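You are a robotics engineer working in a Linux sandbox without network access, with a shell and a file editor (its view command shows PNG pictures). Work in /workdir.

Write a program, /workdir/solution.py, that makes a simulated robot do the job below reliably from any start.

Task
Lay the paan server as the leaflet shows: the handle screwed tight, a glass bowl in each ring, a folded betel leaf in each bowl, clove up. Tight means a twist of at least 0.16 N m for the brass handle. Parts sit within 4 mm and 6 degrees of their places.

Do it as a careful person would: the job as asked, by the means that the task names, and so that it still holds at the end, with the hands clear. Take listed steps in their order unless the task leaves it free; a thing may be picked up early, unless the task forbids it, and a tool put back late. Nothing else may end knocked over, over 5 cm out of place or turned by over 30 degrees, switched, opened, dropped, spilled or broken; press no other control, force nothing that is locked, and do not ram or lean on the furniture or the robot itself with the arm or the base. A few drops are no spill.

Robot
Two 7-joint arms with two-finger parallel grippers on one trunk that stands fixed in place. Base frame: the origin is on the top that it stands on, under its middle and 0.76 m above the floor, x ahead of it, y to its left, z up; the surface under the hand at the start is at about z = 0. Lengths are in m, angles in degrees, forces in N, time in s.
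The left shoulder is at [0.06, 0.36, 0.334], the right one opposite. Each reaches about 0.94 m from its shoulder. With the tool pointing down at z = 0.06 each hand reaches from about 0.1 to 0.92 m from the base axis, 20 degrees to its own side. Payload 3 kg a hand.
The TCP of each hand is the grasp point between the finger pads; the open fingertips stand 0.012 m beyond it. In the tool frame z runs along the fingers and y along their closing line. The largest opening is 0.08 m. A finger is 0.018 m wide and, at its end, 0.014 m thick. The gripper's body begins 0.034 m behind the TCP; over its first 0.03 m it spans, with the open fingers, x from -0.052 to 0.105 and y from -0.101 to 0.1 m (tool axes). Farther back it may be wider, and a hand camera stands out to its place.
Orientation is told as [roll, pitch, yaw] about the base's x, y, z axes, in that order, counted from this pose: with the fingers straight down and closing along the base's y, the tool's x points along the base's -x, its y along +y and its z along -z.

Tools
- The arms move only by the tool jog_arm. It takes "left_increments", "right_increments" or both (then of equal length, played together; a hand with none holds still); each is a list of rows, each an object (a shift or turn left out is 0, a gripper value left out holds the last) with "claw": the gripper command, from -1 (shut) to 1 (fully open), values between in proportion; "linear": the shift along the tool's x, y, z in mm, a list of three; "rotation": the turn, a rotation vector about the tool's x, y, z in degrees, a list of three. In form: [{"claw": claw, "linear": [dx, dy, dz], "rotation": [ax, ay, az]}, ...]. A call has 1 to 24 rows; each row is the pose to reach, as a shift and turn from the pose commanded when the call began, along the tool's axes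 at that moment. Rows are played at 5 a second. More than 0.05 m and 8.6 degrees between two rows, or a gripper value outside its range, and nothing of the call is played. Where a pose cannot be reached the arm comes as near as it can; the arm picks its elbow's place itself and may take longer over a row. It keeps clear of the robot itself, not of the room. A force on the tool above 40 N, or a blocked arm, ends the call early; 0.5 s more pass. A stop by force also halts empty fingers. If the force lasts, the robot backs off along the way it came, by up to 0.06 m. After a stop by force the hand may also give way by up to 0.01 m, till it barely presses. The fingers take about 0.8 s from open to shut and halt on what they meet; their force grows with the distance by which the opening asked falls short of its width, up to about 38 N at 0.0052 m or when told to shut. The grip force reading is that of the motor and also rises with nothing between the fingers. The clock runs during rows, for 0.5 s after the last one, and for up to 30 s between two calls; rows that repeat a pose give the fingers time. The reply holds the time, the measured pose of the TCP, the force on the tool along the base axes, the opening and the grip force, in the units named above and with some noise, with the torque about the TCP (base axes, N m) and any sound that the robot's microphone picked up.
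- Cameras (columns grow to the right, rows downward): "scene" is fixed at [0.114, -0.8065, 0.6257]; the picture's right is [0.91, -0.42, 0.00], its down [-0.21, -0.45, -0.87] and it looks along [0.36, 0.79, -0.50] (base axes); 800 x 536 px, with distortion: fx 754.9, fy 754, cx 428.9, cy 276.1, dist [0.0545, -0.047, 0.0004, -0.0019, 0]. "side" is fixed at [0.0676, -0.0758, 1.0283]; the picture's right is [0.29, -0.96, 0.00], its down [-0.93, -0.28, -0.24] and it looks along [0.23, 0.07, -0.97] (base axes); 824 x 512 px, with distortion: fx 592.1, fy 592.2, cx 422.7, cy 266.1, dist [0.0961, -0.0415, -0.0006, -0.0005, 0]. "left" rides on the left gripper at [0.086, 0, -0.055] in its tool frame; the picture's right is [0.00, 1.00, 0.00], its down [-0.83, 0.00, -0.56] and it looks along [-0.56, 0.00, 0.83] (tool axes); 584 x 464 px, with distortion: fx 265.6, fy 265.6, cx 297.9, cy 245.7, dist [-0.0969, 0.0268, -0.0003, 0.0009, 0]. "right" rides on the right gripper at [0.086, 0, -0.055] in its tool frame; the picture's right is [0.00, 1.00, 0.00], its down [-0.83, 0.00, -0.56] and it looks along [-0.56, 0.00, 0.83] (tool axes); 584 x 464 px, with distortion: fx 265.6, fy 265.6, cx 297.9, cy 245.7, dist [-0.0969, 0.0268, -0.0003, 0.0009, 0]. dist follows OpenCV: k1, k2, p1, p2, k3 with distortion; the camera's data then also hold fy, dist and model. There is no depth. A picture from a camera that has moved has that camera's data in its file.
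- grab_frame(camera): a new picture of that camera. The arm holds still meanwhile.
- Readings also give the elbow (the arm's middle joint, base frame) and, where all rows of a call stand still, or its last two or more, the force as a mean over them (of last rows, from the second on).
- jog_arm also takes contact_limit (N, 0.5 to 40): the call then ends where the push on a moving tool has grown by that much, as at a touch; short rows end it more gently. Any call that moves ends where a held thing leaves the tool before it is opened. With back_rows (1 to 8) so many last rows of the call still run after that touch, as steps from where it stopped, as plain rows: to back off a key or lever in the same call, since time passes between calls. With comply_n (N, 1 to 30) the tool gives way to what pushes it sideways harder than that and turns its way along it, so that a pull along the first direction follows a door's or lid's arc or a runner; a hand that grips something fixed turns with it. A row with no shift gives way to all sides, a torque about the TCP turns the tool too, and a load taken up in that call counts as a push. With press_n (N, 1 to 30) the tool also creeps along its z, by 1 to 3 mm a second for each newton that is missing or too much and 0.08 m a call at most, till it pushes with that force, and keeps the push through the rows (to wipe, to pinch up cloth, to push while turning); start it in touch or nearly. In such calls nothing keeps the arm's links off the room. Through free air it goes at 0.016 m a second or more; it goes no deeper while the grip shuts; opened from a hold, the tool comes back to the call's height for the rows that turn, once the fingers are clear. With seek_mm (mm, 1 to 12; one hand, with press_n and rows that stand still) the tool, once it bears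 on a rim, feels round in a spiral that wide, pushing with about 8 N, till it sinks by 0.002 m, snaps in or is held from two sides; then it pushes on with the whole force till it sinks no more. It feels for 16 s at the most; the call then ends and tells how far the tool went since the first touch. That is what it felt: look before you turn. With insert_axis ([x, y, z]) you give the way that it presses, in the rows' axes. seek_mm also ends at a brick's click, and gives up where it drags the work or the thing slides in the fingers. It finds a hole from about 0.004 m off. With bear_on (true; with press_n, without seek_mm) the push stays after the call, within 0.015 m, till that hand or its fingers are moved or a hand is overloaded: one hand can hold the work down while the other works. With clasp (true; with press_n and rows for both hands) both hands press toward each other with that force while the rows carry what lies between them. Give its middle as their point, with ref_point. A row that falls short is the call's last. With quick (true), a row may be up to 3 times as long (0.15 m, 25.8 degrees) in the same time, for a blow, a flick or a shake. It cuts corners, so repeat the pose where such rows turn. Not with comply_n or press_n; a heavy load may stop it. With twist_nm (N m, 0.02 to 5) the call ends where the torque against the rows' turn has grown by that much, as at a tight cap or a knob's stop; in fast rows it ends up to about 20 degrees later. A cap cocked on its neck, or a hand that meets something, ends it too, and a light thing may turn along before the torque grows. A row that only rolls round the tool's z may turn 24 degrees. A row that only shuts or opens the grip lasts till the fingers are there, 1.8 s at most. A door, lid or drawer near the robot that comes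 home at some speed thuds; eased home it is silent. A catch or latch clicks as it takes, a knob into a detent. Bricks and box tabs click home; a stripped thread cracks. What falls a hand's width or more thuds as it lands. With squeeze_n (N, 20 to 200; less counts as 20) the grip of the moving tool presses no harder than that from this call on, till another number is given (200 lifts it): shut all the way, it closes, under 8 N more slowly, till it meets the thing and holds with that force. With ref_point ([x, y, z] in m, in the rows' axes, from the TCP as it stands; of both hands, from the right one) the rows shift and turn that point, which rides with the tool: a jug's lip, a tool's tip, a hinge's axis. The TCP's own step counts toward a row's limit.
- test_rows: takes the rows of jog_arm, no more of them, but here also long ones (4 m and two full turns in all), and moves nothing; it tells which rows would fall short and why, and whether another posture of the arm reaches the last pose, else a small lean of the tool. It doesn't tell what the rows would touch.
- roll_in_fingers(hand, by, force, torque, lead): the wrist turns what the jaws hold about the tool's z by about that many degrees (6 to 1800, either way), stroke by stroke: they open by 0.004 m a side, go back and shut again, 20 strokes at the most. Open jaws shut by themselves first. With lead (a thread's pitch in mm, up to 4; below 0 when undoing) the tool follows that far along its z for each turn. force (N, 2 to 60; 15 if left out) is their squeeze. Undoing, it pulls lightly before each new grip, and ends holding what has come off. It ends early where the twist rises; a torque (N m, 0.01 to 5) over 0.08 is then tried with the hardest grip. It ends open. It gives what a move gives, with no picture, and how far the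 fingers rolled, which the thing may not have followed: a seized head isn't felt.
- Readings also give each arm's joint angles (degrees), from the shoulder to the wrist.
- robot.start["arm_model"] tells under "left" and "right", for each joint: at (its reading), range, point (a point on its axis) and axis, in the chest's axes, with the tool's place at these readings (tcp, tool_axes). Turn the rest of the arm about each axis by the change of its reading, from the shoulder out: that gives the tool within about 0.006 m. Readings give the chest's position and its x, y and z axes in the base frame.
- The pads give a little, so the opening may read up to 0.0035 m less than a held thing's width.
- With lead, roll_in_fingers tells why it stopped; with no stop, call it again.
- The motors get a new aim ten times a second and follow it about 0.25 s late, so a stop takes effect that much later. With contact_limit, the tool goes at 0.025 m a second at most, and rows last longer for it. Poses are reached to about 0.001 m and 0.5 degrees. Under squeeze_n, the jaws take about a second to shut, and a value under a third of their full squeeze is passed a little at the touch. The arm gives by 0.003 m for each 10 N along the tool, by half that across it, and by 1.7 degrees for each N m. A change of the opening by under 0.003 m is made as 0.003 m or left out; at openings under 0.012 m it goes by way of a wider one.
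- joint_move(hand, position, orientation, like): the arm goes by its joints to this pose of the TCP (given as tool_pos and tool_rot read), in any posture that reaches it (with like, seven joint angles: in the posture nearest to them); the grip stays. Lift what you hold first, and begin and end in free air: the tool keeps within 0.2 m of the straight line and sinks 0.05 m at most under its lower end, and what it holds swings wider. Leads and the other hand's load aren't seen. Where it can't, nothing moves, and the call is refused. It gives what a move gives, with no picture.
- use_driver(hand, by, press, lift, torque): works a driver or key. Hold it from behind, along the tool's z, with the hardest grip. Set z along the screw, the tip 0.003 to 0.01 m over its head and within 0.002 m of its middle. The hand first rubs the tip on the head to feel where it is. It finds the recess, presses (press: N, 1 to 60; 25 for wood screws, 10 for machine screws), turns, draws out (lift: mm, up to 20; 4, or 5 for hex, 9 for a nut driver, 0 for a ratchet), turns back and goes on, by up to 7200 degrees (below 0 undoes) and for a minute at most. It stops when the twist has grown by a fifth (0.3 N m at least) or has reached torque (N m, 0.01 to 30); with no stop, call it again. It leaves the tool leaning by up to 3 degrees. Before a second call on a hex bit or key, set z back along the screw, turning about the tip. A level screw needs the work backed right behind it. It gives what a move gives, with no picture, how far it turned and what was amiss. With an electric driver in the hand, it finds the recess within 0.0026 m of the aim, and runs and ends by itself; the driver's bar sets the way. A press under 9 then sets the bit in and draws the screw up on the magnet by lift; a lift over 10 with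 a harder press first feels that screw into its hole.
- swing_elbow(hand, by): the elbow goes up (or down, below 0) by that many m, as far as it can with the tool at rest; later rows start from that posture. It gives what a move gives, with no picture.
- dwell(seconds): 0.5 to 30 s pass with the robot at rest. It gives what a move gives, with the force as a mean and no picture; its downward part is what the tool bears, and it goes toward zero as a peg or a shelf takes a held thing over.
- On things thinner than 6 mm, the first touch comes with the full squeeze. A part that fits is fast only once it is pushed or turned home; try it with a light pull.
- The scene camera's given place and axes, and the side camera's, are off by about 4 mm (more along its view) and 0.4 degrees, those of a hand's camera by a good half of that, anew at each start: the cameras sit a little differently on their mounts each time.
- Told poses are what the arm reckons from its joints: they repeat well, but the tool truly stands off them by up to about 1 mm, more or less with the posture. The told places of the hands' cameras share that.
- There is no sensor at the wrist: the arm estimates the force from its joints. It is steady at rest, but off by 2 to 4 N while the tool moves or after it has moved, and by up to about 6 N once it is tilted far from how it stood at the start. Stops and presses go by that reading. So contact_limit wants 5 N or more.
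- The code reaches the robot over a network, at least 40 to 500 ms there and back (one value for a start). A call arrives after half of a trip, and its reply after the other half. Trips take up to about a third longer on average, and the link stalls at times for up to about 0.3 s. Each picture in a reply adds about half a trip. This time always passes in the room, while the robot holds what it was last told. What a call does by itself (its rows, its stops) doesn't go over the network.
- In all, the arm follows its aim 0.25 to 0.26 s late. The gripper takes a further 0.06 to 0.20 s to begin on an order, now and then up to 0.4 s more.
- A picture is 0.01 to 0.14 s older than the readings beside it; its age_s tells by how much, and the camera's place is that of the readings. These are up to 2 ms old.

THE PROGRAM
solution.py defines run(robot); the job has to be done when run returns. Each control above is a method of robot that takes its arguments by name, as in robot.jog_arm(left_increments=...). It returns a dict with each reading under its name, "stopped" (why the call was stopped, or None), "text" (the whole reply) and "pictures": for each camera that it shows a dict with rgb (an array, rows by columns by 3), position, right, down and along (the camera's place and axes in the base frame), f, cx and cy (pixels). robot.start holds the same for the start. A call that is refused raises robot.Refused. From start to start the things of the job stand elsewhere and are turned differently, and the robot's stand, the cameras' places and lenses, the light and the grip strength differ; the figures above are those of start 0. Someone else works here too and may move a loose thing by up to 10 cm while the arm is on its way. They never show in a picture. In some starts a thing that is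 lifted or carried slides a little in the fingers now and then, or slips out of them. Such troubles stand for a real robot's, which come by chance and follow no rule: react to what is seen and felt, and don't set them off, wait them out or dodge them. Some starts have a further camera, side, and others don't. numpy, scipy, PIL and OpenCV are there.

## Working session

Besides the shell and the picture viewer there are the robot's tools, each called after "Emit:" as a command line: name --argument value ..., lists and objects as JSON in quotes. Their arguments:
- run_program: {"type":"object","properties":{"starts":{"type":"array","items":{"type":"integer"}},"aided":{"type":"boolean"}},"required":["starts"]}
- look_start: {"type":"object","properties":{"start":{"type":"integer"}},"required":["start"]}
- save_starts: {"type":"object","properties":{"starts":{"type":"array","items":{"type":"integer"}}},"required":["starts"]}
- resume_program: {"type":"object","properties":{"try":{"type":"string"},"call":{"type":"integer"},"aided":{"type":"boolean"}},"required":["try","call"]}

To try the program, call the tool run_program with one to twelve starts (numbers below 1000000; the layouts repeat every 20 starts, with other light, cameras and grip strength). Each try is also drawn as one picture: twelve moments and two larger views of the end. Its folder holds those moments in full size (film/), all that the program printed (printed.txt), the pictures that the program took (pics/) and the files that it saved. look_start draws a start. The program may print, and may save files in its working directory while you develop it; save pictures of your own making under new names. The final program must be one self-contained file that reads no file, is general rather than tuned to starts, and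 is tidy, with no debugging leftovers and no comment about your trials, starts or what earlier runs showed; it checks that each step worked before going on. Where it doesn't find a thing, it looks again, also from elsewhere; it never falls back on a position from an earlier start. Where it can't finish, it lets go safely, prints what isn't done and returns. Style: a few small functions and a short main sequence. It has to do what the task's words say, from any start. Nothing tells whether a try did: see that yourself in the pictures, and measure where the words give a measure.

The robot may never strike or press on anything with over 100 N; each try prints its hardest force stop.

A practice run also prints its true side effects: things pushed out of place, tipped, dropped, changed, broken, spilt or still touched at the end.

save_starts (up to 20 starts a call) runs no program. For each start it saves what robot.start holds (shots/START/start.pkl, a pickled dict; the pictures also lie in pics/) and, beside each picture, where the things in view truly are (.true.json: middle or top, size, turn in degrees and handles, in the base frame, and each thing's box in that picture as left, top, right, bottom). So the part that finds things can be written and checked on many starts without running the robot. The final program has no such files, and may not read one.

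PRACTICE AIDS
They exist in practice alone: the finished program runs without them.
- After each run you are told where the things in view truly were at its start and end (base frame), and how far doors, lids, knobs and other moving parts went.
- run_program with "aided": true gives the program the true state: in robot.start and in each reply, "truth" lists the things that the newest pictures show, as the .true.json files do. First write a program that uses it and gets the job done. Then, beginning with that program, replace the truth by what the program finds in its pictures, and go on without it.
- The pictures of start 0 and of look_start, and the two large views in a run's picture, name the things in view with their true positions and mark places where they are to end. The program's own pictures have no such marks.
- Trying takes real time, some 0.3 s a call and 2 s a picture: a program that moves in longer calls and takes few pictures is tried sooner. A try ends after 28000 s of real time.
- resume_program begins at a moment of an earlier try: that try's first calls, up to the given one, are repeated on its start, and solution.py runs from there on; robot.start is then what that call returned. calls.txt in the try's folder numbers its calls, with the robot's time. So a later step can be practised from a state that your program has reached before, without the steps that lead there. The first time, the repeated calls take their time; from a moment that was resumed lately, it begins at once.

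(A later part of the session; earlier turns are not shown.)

```bash
cd /workdir && cat src/c_arm.py src/d_plan.py
```

```text
# ---------------------------------------------------------------- the arms

class Arm:
    """One arm with its gripper and camera."""

    def __init__(self, robot, hand):
        self.robot, self.hand = robot, hand
        self.side = 1 if hand == "left" else -1
        self.shoulder = np.add(robot.start["chest position"],
                               robot.start["arm_model"][hand]["point"][0])
        self.rest = tool([0.34, 0.62 * self.side, 0.36], 20 * self.side)
        self.mount, self.calibrated = np.eye(4), False
        self.read(robot.start)

    def read(self, reply):
        roll, pitch, yaw = reply[self.hand + "_tool_rot"]
        self.pose = tool(reply[self.hand + "_tool_pos"], yaw, pitch, roll)
        self.opening = reply[self.hand + "_grip_width"]
        self.squeeze = reply[self.hand + "_grasp_force"]
        self.joints = reply[self.hand + "_joint angles"]

    def call(self, name, **arguments):
        try:
            reply = getattr(self.robot, name)(**arguments)
        except self.robot.Refused as refusal:
            raise Setback(f"{name} was refused ({refusal})") from None
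        self.read(reply)
        return reply

    def look(self):
        picture = self.robot.grab_frame(camera=self.hand)["pictures"][self.hand]
        return View(picture, self)

    def polar(self, pose):
        """Bearing, radius and height about the shoulder, and the wrist's turn from mid range."""
        offset = pose[:2, 3] - self.shoulder[:2]
        twist = wrap(bearing(pose[:, 1]) - 90 - bearing(offset) + 45 * self.side)
        return np.array([bearing(offset), np.linalg.norm(offset), pose[2, 3], twist])

    def strain(self, pose):
        """0 for a pose well within the arm's reach, 1 at its limit."""
        along = pose[:3, 2]
        flange = pose[:3, 3] - 0.207 * along - self.shoulder
        axial = flange @ along
        stretch = np.hypot(np.linalg.norm(flange - axial * along) - 0.088, axial)
        return max(0.0, (0.29 - stretch) / 0.06, (stretch - 0.63) / 0.07, (abs(self.polar(pose)[3]) - 125) / 30)

    def hull(self, pose):
        """Points over the hand and the wrist, without the fingers."""
        flange = carried(pose, [0, 0, -0.207])
        inward = np.cross(pose[:3, 2], np.cross(self.shoulder - flange, pose[:3, 2]))
        return np.r_[carried(pose, HAND), WRIST + flange + 0.088 * inward / np.linalg.norm(inward)]

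    def posts(self):
        """What the other hand has to keep clear of while this arm rests: its foot, column and shoulder."""
        across = turn(bearing(self.rest[:3, 3] - self.shoulder) + 90)[:, 0]
        return [(*self.shoulder[:2], 0, 0.103, 0.168), (*self.shoulder, 0.075, 0.35)] + [
            (*self.shoulder + side * out * across, 0.07, half)
            for side in (1, -1) for out, half in ((0.07, 0.08), (0.045, 0.13))]

    def path(self, poses, step=0.035, angle=7.0):
        """Short steps through the poses, round the shoulder and within the wrist's range."""
        steps = []
        for a, b in zip(poses, poses[1:]):
            first, change = self.polar(a), self.polar(b) - self.polar(a)
            swing = change[0] + change[3]
            lean = Rotation.from_matrix((turn(swing) @ a[:3, :3]).T @ b[:3, :3]).as_rotvec()
            arc = np.radians(change[0]) * (first[1] + max(change[1], 0))
            count = int(max(np.linalg.norm([arc, change[1], change[2]]) / step,
                            (abs(swing) + np.degrees(np.linalg.norm(lean))) / angle) + 0.999)
            for part in np.arange(1, count + 1) / max(count, 1):
                around, radius, height, _ = first + part * change
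                place = turn(around) @ [radius, 0, height] + self.shoulder * [1, 1, 0]
                axes = turn(part * swing) @ a[:3, :3] @ cv2.Rodrigues(part * lean)[0]
                steps.append(frame(place, axes))
        return steps

    def rows(self, poses, opening=None):
        rows, rotation = [], np.zeros(3)
        for pose in poses:
            step = inverse(self.pose) @ pose
            rotation, before = Rotation.from_matrix(step[:3, :3]).as_rotvec(degrees=True), rotation
            if np.linalg.norm(rotation - before) > 180:  # go on past half a turn
                rotation *= 1 - 360 / np.linalg.norm(rotation)
            rows.append({"linear": (1000 * step[:3, 3]).tolist(), "rotation": rotation.tolist()})
            if opening is not None:
                rows[-1]["claw"] = float(np.clip(opening / 0.04 - 1, -1, 1))
        return {self.hand + "_increments": rows}

    def reaches(self, *poses):
        steps = self.path([self.pose, *poses], 0.15, 45)
        if len(steps) > 24:
            steps = self.path([self.pose, *poses], 0.4, 100)[:24]
        try:
            return not steps or "short" not in self.robot.test_rows(**self.rows(steps))["text"]
        except self.robot.Refused:
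            return False

    def jog(self, steps, opening=None, **options):
        """Play the steps. Gives the reason if the arm did not get to their end.

        A light grip on a soft thing can pass for its loss, so that stop counts only once the fingers have shut.
        """
        for _ in range(12):
            if not steps:
                return None
            stopped = self.call("jog_arm", **self.rows(steps[:24], opening), **options)["stopped"]
            if stopped and "left the tool" in stopped and self.opening > SHUT:
                steps = steps[np.argmin([np.dot(gap(self.pose, step), [1, 0.003]) for step in steps[:24]]):]
            elif stopped or not close(self.pose, steps[:24][-1], 0.012, 5):
                return stopped or "out of reach"
            else:
                steps = steps[24:]
        return "stopped again and again"

    def move(self, *poses, step=0.035, opening=None, **options):
        """Go through the poses; not to arrive is a setback."""
        stopped = self.jog(self.path([self.pose, *poses], step) or poses[-1:], opening, **options)
        if stopped:
            raise Setback(f"the {self.hand} hand did not get there ({stopped})")
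        if not close(self.pose, poses[-1], 0.002, 1):
            self.jog(poses[-1:])

    def feel(self, pose, enough=0.004):
        """Go slowly toward a pose nearby till something is touched; True if the tool got near enough.

        The force reading drifts, so a touch that comes too early has to be felt three times.
        """
        for _ in range(3):
            self.jog(self.path([self.pose, pose], 0.004), contact_limit=6)
            if close(self.pose, pose, enough, 3):
                return True
        return False

    def rise(self, height):
        """Go straight up or, where the robot itself is in the way, by a step forward."""
        low = at_least(self.pose, min(height, 0.11))
        corners = [frame([ahead, 0, 0]) @ low for ahead in (0, 0.05, 0.1)]
        ways = [[low, corner, at_least(corner, height)] for corner in corners]
        way = next((way for way in ways if self.reaches(*way)), ways[0])
        self.jog(self.path([self.pose, *way], 0.015))

    def grip(self, opening):
        self.call("jog_arm", **{self.hand + "_increments": [{"claw": opening / 0.04 - 1}]})

    def take(self, opening):
        """Shut the fingers, or close them lightly to an opening, and anew while they don't bear on anything."""
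        for attempt in range(16):
            if attempt:
                self.grip(opening + 0.004)
            self.grip(opening * (1 - 0.004 * attempt))
            self.call("dwell", seconds=0.6)
            if not opening or self.squeeze > 1.3 and self.opening < 1.08 * opening:
                return

    def straighten(self):
        """Bring the elbow of the resting arm upright again."""
        if abs(self.joints[2]) > 15:
            with contextlib.suppress(Setback):
                self.call("joint_move", hand=self.hand, position=self.rest[:3, 3].tolist(),
                          orientation=[0, 0, 20 * self.side], like=[-43, -20, 0, 140, 0, 60, -23])


# ---------------------------------------------------------------- the table and the room to move

Plan = namedtuple("Plan", "cost arm pick put grip")


def cheapest(plans):
    return sorted(plans, key=lambda plan: plan.cost)


class Part:
    """A handle, bowl or leaf: where it last lay and, while it is held, the tool's pose on it."""

    def __init__(self, kind, pose):
        self.kind, self.pose, self.lift = kind, pose, kind.lift
        self.grip = self.first_grip = None

    def posts(self, pose):
        return [(*carried(pose, [0, 0, height]), radius, half) for height, radius, half in self.kind.posts]

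    def hull(self, pose):
        return np.vstack([lathe((radius, -half), (radius, half), count=16) + (x, y, z)
                          for x, y, z, radius, half in self.posts(pose)])


class Table:
    """What has been seen on the table."""

    def __init__(self, arms):
        self.fixtures = [(0.03, 0, 0, 0.06, 0.12)] + [post for arm in arms for post in arm.posts()]
        self.server, self.stand, self.parts, self.cups = None, np.inf, [], []

    def read(self, views):
        """Find everything anew in pictures that together show the table from above."""
        self.find_server(views)
        if self.stand == np.inf:
            self.stand = find_stand(views, self.server)
        middle = self.server[:2, 3]
        handles = [found for found in [find_handle(views, middle, 0.45)] if found.match > 0.55]
        leaves = itertools.islice((found for found in find_leaves(views, middle, 0.45) if found.pose[0, 3] < self.stand
                                   and (found.match > 0.7 or apart(found.pose, self.server) < PLATE_RADIUS)), 3)
        bowls = [found for foot in (0, BOARD_TOP, PLATE_TOP)
                 for found in find_rims(views, RIM_RADIUS, foot, RIM_HEIGHT, middle, 0.36)]
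        self.parts = []
        for kind, fits in ((HANDLES, handles), (LEAVES, leaves), (BOWLS, bowls)):
            for pose, _ in sorted(fits, key=lambda found: -found.match):
                if pose[0, 3] < self.stand and len(self.all(kind)) < 3 and not self.at(kind, pose):
                    self.parts.append(Part(kind, pose))
        self.cups = [pose for pose, _ in find_rims(views, CUP_RADIUS, 0, CUP_HEIGHT, middle, 0.45)
                     if apart(pose, self.server) > PLATE_RADIUS and not self.at(BOWLS, pose)]

    def find_server(self, views):
        found = find_server(views, (0.33, 0.03), 0.3)
        if found.match < 0.3:
            raise Setback("the server is not in sight")
        self.server = found.pose

    def all(self, kind):
        return [part for part in self.parts if part.kind is kind]

    def at(self, kind, place, within=0.03):
        return next((part for part in self.all(kind) if apart(part.pose, place) < within), None)

    def posts(self, *skip):
        """The things in the way, as upright cylinders: middle, radius and half height."""
        posts = self.fixtures + [(*cup[:3, 3], CUP_RADIUS + 0.003, CUP_HEIGHT) for cup in self.cups]
        if self.server is not None:
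            posts.append((*self.server[:3, 3], PLATE_RADIUS, PLATE_TOP))
            posts += [(*seat[:2, 3], 0, RING_RADIUS, RING_TOP) for seat in ring_seats(self.server)]
        for part in self.parts:
            if part not in skip:
                posts += part.posts(part.pose)
        return np.array(posts)

    def around(self, part, pose):
        """The things in the way of a hand on a part at that pose; of a bowl that it lies in, only the rim."""
        bowl = self.at(BOWLS, pose)
        rim = carried(bowl.pose, circle(RIM_RADIUS, RIM_HEIGHT, 36)) if bowl and bowl is not part else []
        return np.vstack([self.posts(part, bowl), *[(*point, 0.002, 0.002) for point in rim]])

    def room(self, points, posts):
        """The least distance of the points from the posts and from the leaning leaflet."""
        offsets = points[:, None] - posts[:, :3]
        beside = np.hypot(offsets[..., 0], offsets[..., 1]) - posts[:, 3]
        over = np.abs(offsets[..., 2]) - posts[:, 4]
        stand = np.maximum(self.stand + 0.25 * points[:, 2] - points[:, 0], points[:, 2] - 0.28)
        return min(np.maximum(beside, over).min(), stand.min())

    def cost(self, arm, poses, opening, posts):
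        """How awkward the worst of the poses is for the arm; infinite if one does not fit."""
        strain = max(arm.strain(pose) for pose in poses)
        if strain > 1:
            return np.inf
        hand = np.vstack([arm.hull(pose) for pose in poses])
        fingers = np.vstack([carried(pose, finger_points(opening)) for pose in poses])
        room = min(self.room(np.r_[hand, fingers], posts), hand[:, 2].min() - 0.01, 4 * fingers[:, 2].min())
        low = max(0.0, BOARD_TOP + 0.002 - fingers[:, 2].min())
        return np.inf if room < 0.001 else 2 * strain ** 2 + 6 * max(0.0, 1 - room / 0.015) ** 2 + 300 * low

    def plans(self, arm, part, place, blocked):
        """The ways for an arm to take a part and set it in a place, leaving out grips that were blocked."""
        kind, plans = part.kind, []
        here, there = (self.around(part, pose) for pose in (part.pose, place))

        def ends(pose, grip, posts):
            for one in (pose @ frame(axes=turn(yaw)) @ grip for yaw in kind.turns):
                cost = self.cost(arm, [one, raised(one, HOVER)], kind.openings[0], posts)
                if cost < np.inf:
                    yield cost, arm.polar(one)[3], one

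        for grip, awkward, settle in kind.grips:
            picks = [end for end in ends(part.pose, grip, here)
                     if not any(close(end[2], pose, 0.006, 8) for pose in blocked)]
            for cost, last, put in picks and ends(place, settle @ grip, there):
                plans += cheapest(Plan(awkward + cost + more + (abs(first - last) + abs(first) / 3) / 250,
                                       arm, pick, put, grip) for more, first, pick in picks)[:1]
        return cheapest(plans)[:20]

    def easiest(self, plans, part):
        """The plans that have a clear way, each with that way; easy ones with a low way first."""
        queue = sorted((plan.cost, index, None) for index, plan in enumerate(plans))
        while queue:
            cost, index, way = heapq.heappop(queue)
            _, arm, pick, put, grip = plans[index]
            start, goal = raised(pick, min(LIFT, part.lift)), raised(put, part.lift)
            if way:
                yield plans[index], way
            elif way := next(self.routes(arm, start, goal, part, grip), None):
                heapq.heappush(queue, (cost + 30 * (way[0] - goal)[2, 3], index, way))

    def routes(self, arm, start, goal, load=None, grip=None):
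        """Clear ways to the goal, each by its corners: low ones with a load, else above everything."""
        posts, fingers = self.posts(load), finger_points(load.kind.openings[0] if load else 0.08)

        def room(pose):
            held = [load.hull(pose @ inverse(grip))] if load else []
            return self.room(np.vstack([arm.hull(pose), carried(pose, fingers), *held]), posts)

        if close(start, goal, 0.015, 8) or load and close(start, goal, 0.025, 180) and all(
                self.room(arm.hull(pose), posts) > 0.004 for pose in arm.path([start, goal], 0.01, 5)):
            yield [goal]
        lowest = max(start[2, 3], goal[2, 3]) if load else OVER_ALL
        needed = np.clip(min(room(at_least(end, lowest)) for end in (start, goal)) - 0.003, 0.005, 0.015)
        ways = [(at_least, []), (backed, [])] + [(at_least, [bend]) for bend in (self.bends(goal, grip) if load else ())]
        for height, (lifted, bend) in itertools.product(lowest + np.arange(0, 0.17, 0.02), ways):
            corners = [lifted(pose, height) for pose in (start, *bend, goal)]
            if all(room(pose) > needed and (not bend or arm.strain(pose) < 0.9)
                   for spacing in (0.07, 0.012) for pose in arm.path(corners, spacing, 400 * spacing)[::-1]):
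                yield corners + [goal]

    def bends(self, goal, grip):
        """Poses from which a load can come round the server's handle to its goal."""
        end = (goal @ inverse(grip))[:3, 3]
        outward = bearing(end - self.server[:3, 3])
        for swing, radius, side, follow in itertools.product((25, 55, 90), (0.095, 0.135), (1, -1), (0, 1)):
            place = self.server[:3, 3] + turn(outward + swing * side) @ [radius, 0, end[2]]
            yield frame(place, turn(swing * side * follow)) @ frame(-end) @ goal
```

```bash
cd /workdir && cat src/e_job.py; cat src/dev.py
```

```text
# ---------------------------------------------------------------- looking and carrying

class Worker:
    """Both arms at the table; one works while the other rests."""

    def __init__(self, robot):
        self.arms = [Arm(robot, "left"), Arm(robot, "right")]
        self.table, self.arm, self.load = Table(self.arms), None, None
        self.views, self.surveys, self.tight = [], 0, False
        self.tried, self.blocked = [], []  # where parts were gone for, and tool poses that failed

    def use(self, arm):
        """Make way for this arm; with None, both go to rest."""
        for other in sorted(self.arms, key=lambda one: -one.side * one.pose[1, 3]):
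            if other is not arm and not close(other.pose, other.rest, 0.02, 10):
                self.arm = other
                self.travel(other.rest)
                other.straighten()
        self.arm = arm

    def way_to(self, goal, *onward, tries=3):
        """The corners of a clear way that the arm can follow, also onward from its end; else None."""
        routes = self.table.routes(self.arm, self.arm.pose, goal, self.load, self.load and self.load.grip)
        return next((way for way in itertools.islice(routes, tries) if self.arm.reaches(*way, *onward)), None)

    def travel(self, goal, opening=None, way=None):
        """Go over or round everything known, and come down on guard."""
        way = way or self.way_to(goal, tries=10)
        if not way:
            raise Setback(f"there is no clear way for the {self.arm.hand} hand")
        if way[:-1]:
            self.arm.move(*way[:-1], step=0.02 if self.load else 0.04, opening=opening)
        if not close(self.arm.pose, goal, 0.0005 if self.load else 0.003, 1):
            self.arm.move(goal, step=0.005, opening=opening, contact_limit=15)

    def look_from(self, point, yaw, pitches, distance):
        """A picture of a point with the hand turned by about that yaw; None if there is no room for it."""
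        posts = self.table.posts()
        options = [(aimed(point, distance + back, yaw + more, pitch), 0.1 * rank + abs(more) / 50 + 10 * back)
                   for rank, pitch in enumerate(pitches) for more in (0, 25, -25) for back in (0, 0.05)]
        costs = [extra + self.table.cost(self.arm, [pose], 0.08, posts) for pose, extra in options]
        for pose in [options[index][0] for index in np.argsort(costs)[:6] if costs[index] < np.inf]:
            if way := self.way_to(pose):
                self.travel(pose, 0.08, way)
                return self.arm.look()
        return None

    def look_at(self, point, sides, count, pitches=(20, 28, 10, 0, -10), distance=0.25):
        """So many pictures of a point, with the hand turned by about so many degrees from the arm's line."""
        yaws = bearing(point - self.arm.shoulder) + np.multiply(sides, self.arm.side)
        looks = (self.look_from(point, yaw, pitches, distance) for yaw in yaws)
        views = list(itertools.islice(filter(None, looks), count))
        if not views:
            raise Setback(f"the {self.arm.hand} hand finds no place to look from")
        return views

    def look_closely(self, pose):
        """Pictures of a low part from two sides, by the hand that gets there more easily."""
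        point = pose[:3, 3] + [0, 0, 0.015]
        self.use(min(self.arms, key=lambda arm: arm.strain(tool(point, bearing(point - arm.shoulder)))
                     - 0.3 * (arm is self.arm)))
        return self.look_at(point, (40, -50, -115, 90), 2, distance=0.22)

    def survey(self):
        """Look over the whole table, each time from other places."""
        self.views, shift = [], turn(137 * self.surveys) @ [0.03, 0, 0] * (self.surveys > 0)
        self.surveys += 1
        for arm in self.arms:
            arm.rise(SURVEY_HEIGHT)
        for arm in sorted(self.arms, key=lambda one: one is not self.arm):
            self.use(arm)
            for x, y in ((0.37, 0.22), (0.44, 0.08)):
                self.travel(tool([x, 0.03 + y * arm.side, SURVEY_HEIGHT] + shift, 0, 34), 0.08)
                self.views.append(arm.look())
            if not arm.calibrated:
                self.calibrate(self.views[-2:])
        self.table.read(self.views)

    def calibrate(self, views):
        """Fit the camera's true place on its hand to pictures of the server from several sides."""
        self.table.find_server(views)
        views = views + self.look_at(carried(self.table.server, [0, 0, 0.025]), (70, 0, -70), 3,
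                                     (10, 20, 0, 30, -10))
        found = fit(views, SERVER, self.table.server, (30, 30, 1, 0.2, 0.2, 30), calibrate=True)
        self.arm.calibrated = found.match > 0.55
        if not self.arm.calibrated:
            self.arm.mount = np.eye(4)
            raise Setback("the pictures of the server do not agree")

    def locate(self, part, views, slack, least=0.6):
        found = fit(views, part.kind.shape, part.pose, slack)
        if found.match < least:
            raise Setback(f"the {part.kind.name} is not where it was expected")
        part.pose = found.pose

    def check_server(self, views):
        found = fit(views, SERVER, self.table.server, UPRIGHT)
        if found.match < 0.15 or not close(found.pose, self.table.server, 0.0035, 2):
            raise Setback("the server has moved")
        if len(views) > 1 and found.match > 0.45:
            self.table.server = found.pose

    def choose(self, part, places):
        """Settle on an arm, a grip and the first place that suits. Gives the grip and the part's end pose."""
        for place in places:
            plans = [plan._replace(cost=plan.cost + 0.4 * (arm is not self.arm))
                     for arm in self.arms for plan in self.table.plans(arm, part, place, self.blocked)]
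            for (_, arm, pick, put, _), way in self.table.easiest(plans, part):
                self.use(arm)
                if self.way_to(raised(pick, HOVER), pick, *way, put):
                    grip = inverse(part.pose) @ pick
                    return grip, put @ inverse(grip)
        self.blocked.clear()
        raise NoGrip(f"neither hand can get the {part.kind.name} to its place")

    def grasp(self, part, grip, views, slack):
        """Look again from just above the part, go down round it and close the fingers."""
        arm, kind = self.arm, part.kind
        self.travel(raised(part.pose @ grip, HOVER), kind.openings[0])
        view = arm.look()
        self.blocked.append(part.pose @ grip)
        if not close(fit([view], kind.shape, part.pose, slack).pose, part.pose, 0.008, 15):
            raise Setback(f"the {kind.name} has moved")
        self.locate(part, views + [view], slack, 0.4)
        self.locate(part, [view], np.minimum(slack, 0.5), 0.45)
        arm.move(raised(part.pose @ grip, 0.03), step=0.01)
        if not arm.feel(part.pose @ grip, 0.0025):
            raise Setback(f"the fingers met something beside the {kind.name}")
        self.blocked.pop()
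        arm.take(kind.openings[1])

    def pick_up(self, part, grip, views, slack):
        self.grasp(part, grip, views, slack)
        self.load, part.grip, part.first_grip = part, grip, grip
        self.arm.move(raised(self.arm.pose, min(LIFT, part.lift)), step=0.006)
        self.check_load()

    def check_load(self):
        """See how the part now sits in the fingers. Gives the picture."""
        part, view = self.load, self.arm.look()
        lifted_leaf = part.kind.shape is LEAF and part.lift >= LIFT
        if self.arm.opening < SHUT or lifted_leaf and not shows_leaf(view, view.tool @ inverse(part.grip), part.pose):
            self.load = None
            raise Setback(f"the {part.kind.name} is not in the fingers")
        if part.kind.play:
            found = find_held(view.without(self.table.server) if part.kind is HANDLES else view,
                              part.kind.shape, part.first_grip, part.kind.play)
            if found.match > 0.65:
                part.grip = inverse(found.pose) @ view.tool
        return view

    def bring(self, place):
        """Carry the load to over a place, making up for any slip in the fingers. Gives the last picture."""
        above = raised(place, self.load.lift)
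        for _ in range(3):
            self.travel(above @ self.load.grip)
            view = self.check_load()
            if close(view.tool, above @ self.load.grip, 0.004, 5):
                break
        self.travel(above @ self.load.grip)
        return view

    def let_go(self):
        part, self.load = self.load, None
        part.pose = self.arm.pose @ inverse(part.grip)
        self.arm.grip(part.kind.openings[2])

    def take_back(self):
        self.arm.rise(self.arm.pose[2, 3] + 0.015)
        self.check_load()
        self.bring(self.load.pose)

    def back_off(self):
        """Put anything still held back where it came from, else down where it is, and raise the hand."""
        if self.load:
            succeeds(self.take_back)
        if self.load:
            self.arm.feel(raised(self.arm.pose, (self.load.pose @ self.load.grip - self.arm.pose)[2, 3]))
            self.let_go()
        if self.arm:
            self.arm.rise(SURVEY_HEIGHT)


# ---------------------------------------------------------------- the steps

def set_handle_on_stud(worker, handle):
    table = worker.table
    grip, place = worker.choose(handle, [raised(table.server, THREAD_TOP)])
    arm = worker.arm
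    worker.pick_up(handle, grip, worker.views, (5, 5, 3, 2, 2, 0))
    worker.check_server([worker.bring(place)])
    if not arm.feel(raised(place @ handle.grip, -0.004), 0.008):
        arm.call("jog_arm", seek_mm=5, press_n=8, insert_axis=(-arm.pose[2, :3]).tolist(), **arm.rows([arm.pose] * 3))
    if (arm.pose @ inverse(handle.grip))[2, 3] > THREAD_TOP + 0.004:
        raise Setback("the handle does not go onto its stud")
    if tilt(handle.pose) < 20:
        table.fixtures.append((*handle.pose[:3, 3], 0.004, 0.011))  # the peg that it stood on
    worker.let_go()


def twist(arm, by, torque):
    """Turn the handle; True once it resists with that torque."""
    reply = arm.call("roll_in_fingers", hand=arm.hand, by=by, force=20, torque=torque, lead=THREAD_PITCH_MM)
    return "torque" in str(reply["stopped"])


def screw_on_handle(worker):
    table = worker.table
    if not table.all(HANDLES):
        raise Setback("the handle is not in sight")
    handle = table.all(HANDLES)[0]
    if apart(handle.pose, table.server) > 0.006 or tilt(handle.pose) > 20:
        worker.tight = False
        set_handle_on_stud(worker, handle)
    if worker.tight:
        return
    arm = worker.arm
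    yaw = bearing(table.server[:3, 3] - arm.shoulder) - 45 * arm.side
    square = tool(carried(table.server, [0, 0, min(handle.pose[2, 3], THREAD_TOP) + KNOB_MIDDLE]), yaw)
    worker.travel(raised(square, HOVER), 0.05)
    worker.locate(handle, [arm.look().without(table.server)], (1, 1, 3, 1, 1, 0), 0.45)
    if not arm.feel(square):
        raise Setback("the fingers do not get round the handle")
    if not any(twist(arm, 1800, 0.18) for _ in range(4)):
        raise Setback("the handle does not come tight")
    twist(arm, 30, 0.3)
    arm.move(raised(square, HOVER), opening=0.05)
    handle.pose, view = raised(table.server, HANDLE_SEAT), arm.look()
    worker.locate(handle, [view.without(table.server)], (0.5, 0.5, 4, 0, 0, 0), 0.45)
    if handle.pose[2, 3] > HANDLE_SEAT + 0.003:
        raise Setback("the handle is not screwed down")
    worker.tight = True
    worker.check_server([view])


def seat_bowl(worker, bowl, seats):
    grip, place = worker.choose(bowl, seats)
    arm = worker.arm
    worker.pick_up(bowl, grip, worker.views, (5, 5, 3, 0.7, 0.7, 0))
    worker.check_server([worker.bring(place)])
    if not arm.feel(raised(place @ bowl.grip, -0.008), 0.015):
        raise Setback("the bowl does not go down into its ring")
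    worker.let_go()
    arm.move(raised(arm.pose, HOVER), step=0.01)
    bowl.pose = place
    worker.locate(bowl, [arm.look()], (3, 3, 0.5, 0, 0, 0), 0.3)


def leaf_place(table, seat):
    """Where a leaf belongs: as near the middle of its bowl as of its ring."""
    shift = (table.at(BOWLS, seat).pose - seat)[:3, 3] * [0.5, 0.5, 0]
    return frame(shift) @ seat @ LEAF_PLACE


def inspect_leaf(worker, leaf):
    """Find out from nearby how a leaf lies. Gives the pictures."""
    views = worker.look_closely(leaf.pose)
    found = fit_leaf(views, carried(leaf.pose, [0, 0, LEAF_WAIST]))
    if found.match < 0.8:
        found = best_of([found, *find_leaves(views, leaf.pose[:2, 3], 0.04)])
    if tilt(found.pose) > 50:
        middle = carried(found.pose, [0, 0, LEAF_WAIST])
        views += worker.look_at(middle, (-150, -70, 10, 80), 4, (0, -10, 10))
        found = fit(views, LEAF, found.pose, LYING)
    if found.match < 0.6:
        raise Setback("a leaf is not where it was expected")
    leaf.pose = with_clove(views, found.pose)
    return views


def move_leaf(worker, leaf, places, views):
    """Take a leaf and set it down in one of the places."""
    grip, place = worker.choose(leaf, places)
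    arm = worker.arm
    worker.pick_up(leaf, grip, views, (5, 5, 4, 8, 8, 8) if tilt(leaf.pose) > 1 else (5, 5, 0, 0, 0, 8))
    view = worker.bring(place)
    if worker.table.at(BOWLS, place):
        worker.check_server([view])
    if not arm.feel(place @ leaf.grip):
        raise Setback("the leaf does not go down into its place")
    worker.let_go()
    leaf.pose = flat_leaf(leaf.pose)
    arm.move(raised(arm.pose, HOVER), step=0.01)


def right_leaf(worker, leaf, views):
    """Take a leaf by its sides and lay it clove up on a flat spot that another part has left."""
    table = worker.table
    spots = [pose for pose in worker.tried if tilt(pose) < 3 and table.room(pose[None, :3, 3], table.posts()) > 0.03]
    leaf.kind, leaf.lift = AWKWARD_LEAVES, AWKWARD_LEAVES.lift
    move_leaf(worker, leaf, [frame(spot[:3, 3], turn(yaw)) for spot in sorted(spots, key=lambda one: apart(one, leaf.pose))
                             for yaw in (0, 60)], views)
    leaf.kind, leaf.lift = LEAVES, LEAVES.lift


def lay_leaf(worker, leaf, seats):
    """Carry a leaf by its clove into an empty bowl; one whose clove is out of reach is righted first."""
    for _ in range(4):
        views = inspect_leaf(worker, leaf)
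        try:
            return move_leaf(worker, leaf, [leaf_place(worker.table, seat) for seat in seats], views)
        except NoGrip:
            right_leaf(worker, leaf, views)
    raise Setback("a leaf does not come to lie clove up")


def fill(worker, kind, put):
    """Put a part of that kind into each ring that has none, the far rings first."""
    table = worker.table
    for _ in range(3):
        seats = ring_seats(table.server)
        placed = [table.at(kind, seat, 0.02) for seat in seats]
        loose = [part for part in table.all(kind) if part not in placed]
        if all(placed):
            return
        if not loose:
            raise Setback(f"a {kind.name} is not in sight")
        part = min(loose, key=lambda one: one.pose[0, 3] + sum(apart(one.pose, pose) < 0.02 for pose in worker.tried) // 2)
        worker.tried.append(part.pose)
        empty = [seat for seat, filled in zip(seats, placed) if not filled]
        put(worker, part, sorted(empty, key=lambda seat: -abs(seat[1, 3] - part.pose[1, 3])))


def seat_bowls(worker):
    """Fill the rings, then measure each bowl and seat it anew if it is off."""
    table = worker.table
    fill(worker, BOWLS, seat_bowl)
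    for _ in range(4):
        worker.views = worker.look_at(carried(table.server, [0, 0, 0.05]), (60, -60, 0), 2)
        worker.check_server(worker.views)
        for bowl in table.all(BOWLS):
            worker.locate(bowl, worker.views, (5, 5, 1, 0, 0, 0), 0.4)
        off = [seat for seat in ring_seats(table.server) if not table.at(BOWLS, seat, 0.003)]
        if not off:
            return
        seat_bowl(worker, min(table.all(BOWLS), key=lambda bowl: apart(bowl.pose, off[0])), off[:1])
    raise Setback("a bowl does not sit in its ring")


def check_leaf(worker, seat):
    """Measure the leaf in a bowl, and straighten it if it is off."""
    leaf = worker.table.at(LEAVES, seat)
    for _ in range(4):
        views = inspect_leaf(worker, leaf)
        worker.check_server(views)
        place = leaf_place(worker.table, min(ring_seats(worker.table.server), key=lambda one: apart(one, seat)))
        if any(close(leaf.pose, place @ frame(axes=turn(yaw)), 0.0025, 4) for yaw in LEAVES.turns):
            return
        leaf.lift = 0.005
        move_leaf(worker, leaf, [place], views)
    raise Setback("a leaf does not stay in its place")


def lay_leaves(worker):
    fill(worker, LEAVES, lay_leaf)
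    for seat in ring_seats(worker.table.server):
        check_leaf(worker, seat)


STEPS = {"the handle screwed tight": screw_on_handle,
         "a bowl in each ring": seat_bowls,
         "a leaf in each bowl": lay_leaves}


def lay_server(worker, left):
    """Look at the table and go through the steps; each one skips what it finds done."""
    worker.survey()
    left[:] = STEPS
    for name, step in STEPS.items():
        step(worker)
        left.remove(name)


def run(robot):
    worker, left = Worker(robot), list(STEPS)
    for _ in range(10):
        if succeeds(lay_server, worker, left):
            break
        succeeds(worker.back_off)
    succeeds(worker.use, None)
    print("Not done: " + ", ".join(left) if left else "The server is laid.")


# ---- dev only
import pickle as _pk, time as _time
_LOG=[]
import builtins as _b
def print(*a):
    with open('log.txt','a') as f: _b.print(*a,file=f)
    if not str(a[0]).startswith(' '): _b.print(*a)
    if a[0]=='Setback:':
        _SB.append(str(a[1]))
        if _SB.count(str(a[1]))>3: raise SystemExit('dev: same setback again')
_SB=[]
class _Spy:
    def __init__(s,r): s.r=r; s.start=r.start; s.Refused=r.Refused; s.n=0; s.last=dict(r.start); s.truth=r.start.get('truth'); s.t0=_time.time()
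    def __getattr__(s,name):
        f=getattr(s.r,name)
        def g(**kw):
            s.n+=1
            if s.n>900: raise SystemExit('dev call budget')
            r=f(**kw)
            if name=='grab_frame':
                import traceback
                h=kw['camera']; s.truth=r.get('truth')
                _LOG.append(dict(hand=h,call=s.n,clock=s.last['clock'],truth=r.get('truth'),pos=s.last.get(h+'_tool_pos'),rot=s.last.get(h+'_tool_rot'),opening=s.last.get(h+'_grip_width'),
                    tag=getattr(_Spy,'tag',None),stack=[x.name for x in traceback.extract_stack()[-7:-1]],cam={k:v for k,v in r['pictures'][h].items() if k!='rgb'}))
                _pk.dump(_LOG,open('views.pkl','wb'))
            elif name=='test_rows':
                if 'short' in r['text']: print('   test:',r['text'][:230])
            else:
                prev=s.last; s.last=r
                extra=[l for l in r['text'].split('\n') if not l.startswith(('left_','right_','chest','clock','strokes','left joints','right joints')) and 'changed by as much' not in l]
                if r.get('stopped') and name=='jog_arm':
                    extra=[]
                    h='left' if 'left_increments' in kw else 'right'; print('   stop',s.n,str(r['stopped'])[:50],'rows',len(kw[h+'_increments']),'from',prev[h+'_tool_pos'],prev[h+'_force'],'to',r[h+'_tool_pos'],r[h+'_force'],r[h+'_grip_width'],r[h+'_grasp_force'])
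                if extra: print('   call',s.n,'t',r['clock'],str(extra)[:230])
            return r
        return g
_fit=fit
_FITS=[]
def _err(shape,P,truth):
    nm={id(LEAF):'folded betel leaf',id(BOWL):'glass serving bowl',id(HANDLE):'brass handle',id(SERVER):'paan server'}[id(shape)]
    off={id(LEAF):[0.004,0,0.0125],id(BOWL):[0,0,0.027],id(HANDLE):[0,0,0.0625],id(SERVER):[0,0,0.016]}[id(shape)]
    c=[(np.linalg.norm(d:=carried(Q:=P@frame(axes=turn(k)),off)-t['centre']),d,Q,t) for t in truth or [] if t['name']==nm for k in(0,120,240)]
    o='%s %s t%.1f'%(nm.split()[-1],np.round(P[:3,3]*1000).astype(int),tilt(P))
    if c:
        _,d,Q,t=min(c,key=lambda x:x[0]+(abs(wrap(bearing(x[2][:,0])-x[3]['yaw']))/3000 if shape is LEAF else 0))
        o+=' err %s T%s'%(np.round(d*1000,1),t['tilt'])+(' y%.1f'%wrap(bearing(Q[:,0])-t['yaw']) if shape is LEAF else '')
    return o
def fit(views,shape,guess,slack,*a,**k):
    import sys
    f=_fit(views,shape,guess,slack,*a,**k)
    fr=sys._getframe(1);n=fr.f_code.co_name
    if n=='locate': n=fr.f_back.f_code.co_name
    if n not in('find_held','fit_leaf','near'): _note(n,views,shape,guess,slack,f)
    return f
_held=find_held
def find_held(view,shape,grip,slack):
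    f=_held(view,shape,grip,slack); _note('held',[view],shape,view.tool@inverse(grip),slack,f); return f
def _note(n,views,shape,guess,slack,f):
    if not n.startswith('<'):
        print(' fit',_SPY.n,n,views[-1].arm.hand[0],len(views),'m%.2f'%f.match,_err(shape,f.pose,_SPY.truth))
        _FITS.append(dict(n=_SPY.n,who=n,shape=[id(x) for x in(SERVER,HANDLE,BOWL,LEAF)].index(id(shape)),guess=guess,slack=slack,pose=f.pose,match=f.match,mount=views[-1].arm.mount,hand=views[-1].arm.hand,nv=len(views)))
        _pk.dump(_FITS,open('fits.pkl','wb'))
_sc=with_clove
def with_clove(views,leaf):
    r=_sc(views,leaf); print(' clove',_SPY.n,tilt(r)<90,'yaw %.1f'%(bearing(r[:,0])%120),_err(LEAF,r,_SPY.truth),'f%.2f'%max(abs(facing(v,leaf)) for v in views)); return r
_sl=shows_leaf
def shows_leaf(view,leaf,before):
    m=np.zeros_like(view.free);view.paint(m,carried(leaf,LEAF.pieces[0]),1);view.paint(m,carried(before,LEAF.pieces[0]),0);m*=view.free
    print(' green',_SPY.n,m.sum(),'%.2f'%((m*(view.green>0.3)).sum()/max(m.sum(),1)),_err(LEAF,leaf,_SPY.truth)); return _sl(view,leaf,before)
_read=Table.read
def _r(s,views):
    t=_time.process_time();_read(s,views);print(' survey',_SPY.n,'%.1fs'%(_time.process_time()-t),'stand %.3f'%s.stand,'cups',len(s.cups),[(p.kind.name[0],*np.round(p.pose[:3,3]*1000).astype(int).tolist(),round(tilt(p.pose))) for p in s.parts])
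Table.read=_r
_grip=Arm.grip
def _g(s,o,*a,**k):
    r=_grip(s,o,*a,**k);print(' grip',_SPY.n,s.hand[0],o,'->',s.opening,s.squeeze,np.round(s.pose[:3,3],4),_SPY.last[s.hand+'_tool_rot'],_SPY.last[s.hand+'_force']);return r
Arm.grip=_g
_take=Arm.call
def _t(s,name,**k):
    r=_take(s,name,**k)
    if name=='dwell' and s.squeeze<15: print(' dwelt',_SPY.n,s.opening,s.squeeze)
    return r
Arm.call=_t
_run=run
def run(robot):
    global _SPY
    _SPY=_Spy(robot); np.set_printoptions(suppress=True); _run(_SPY); print('END calls',_SPY.n,'pics',len(_LOG),'clock',_SPY.last['clock'],'real',round(_time.time()-_SPY.t0))
```

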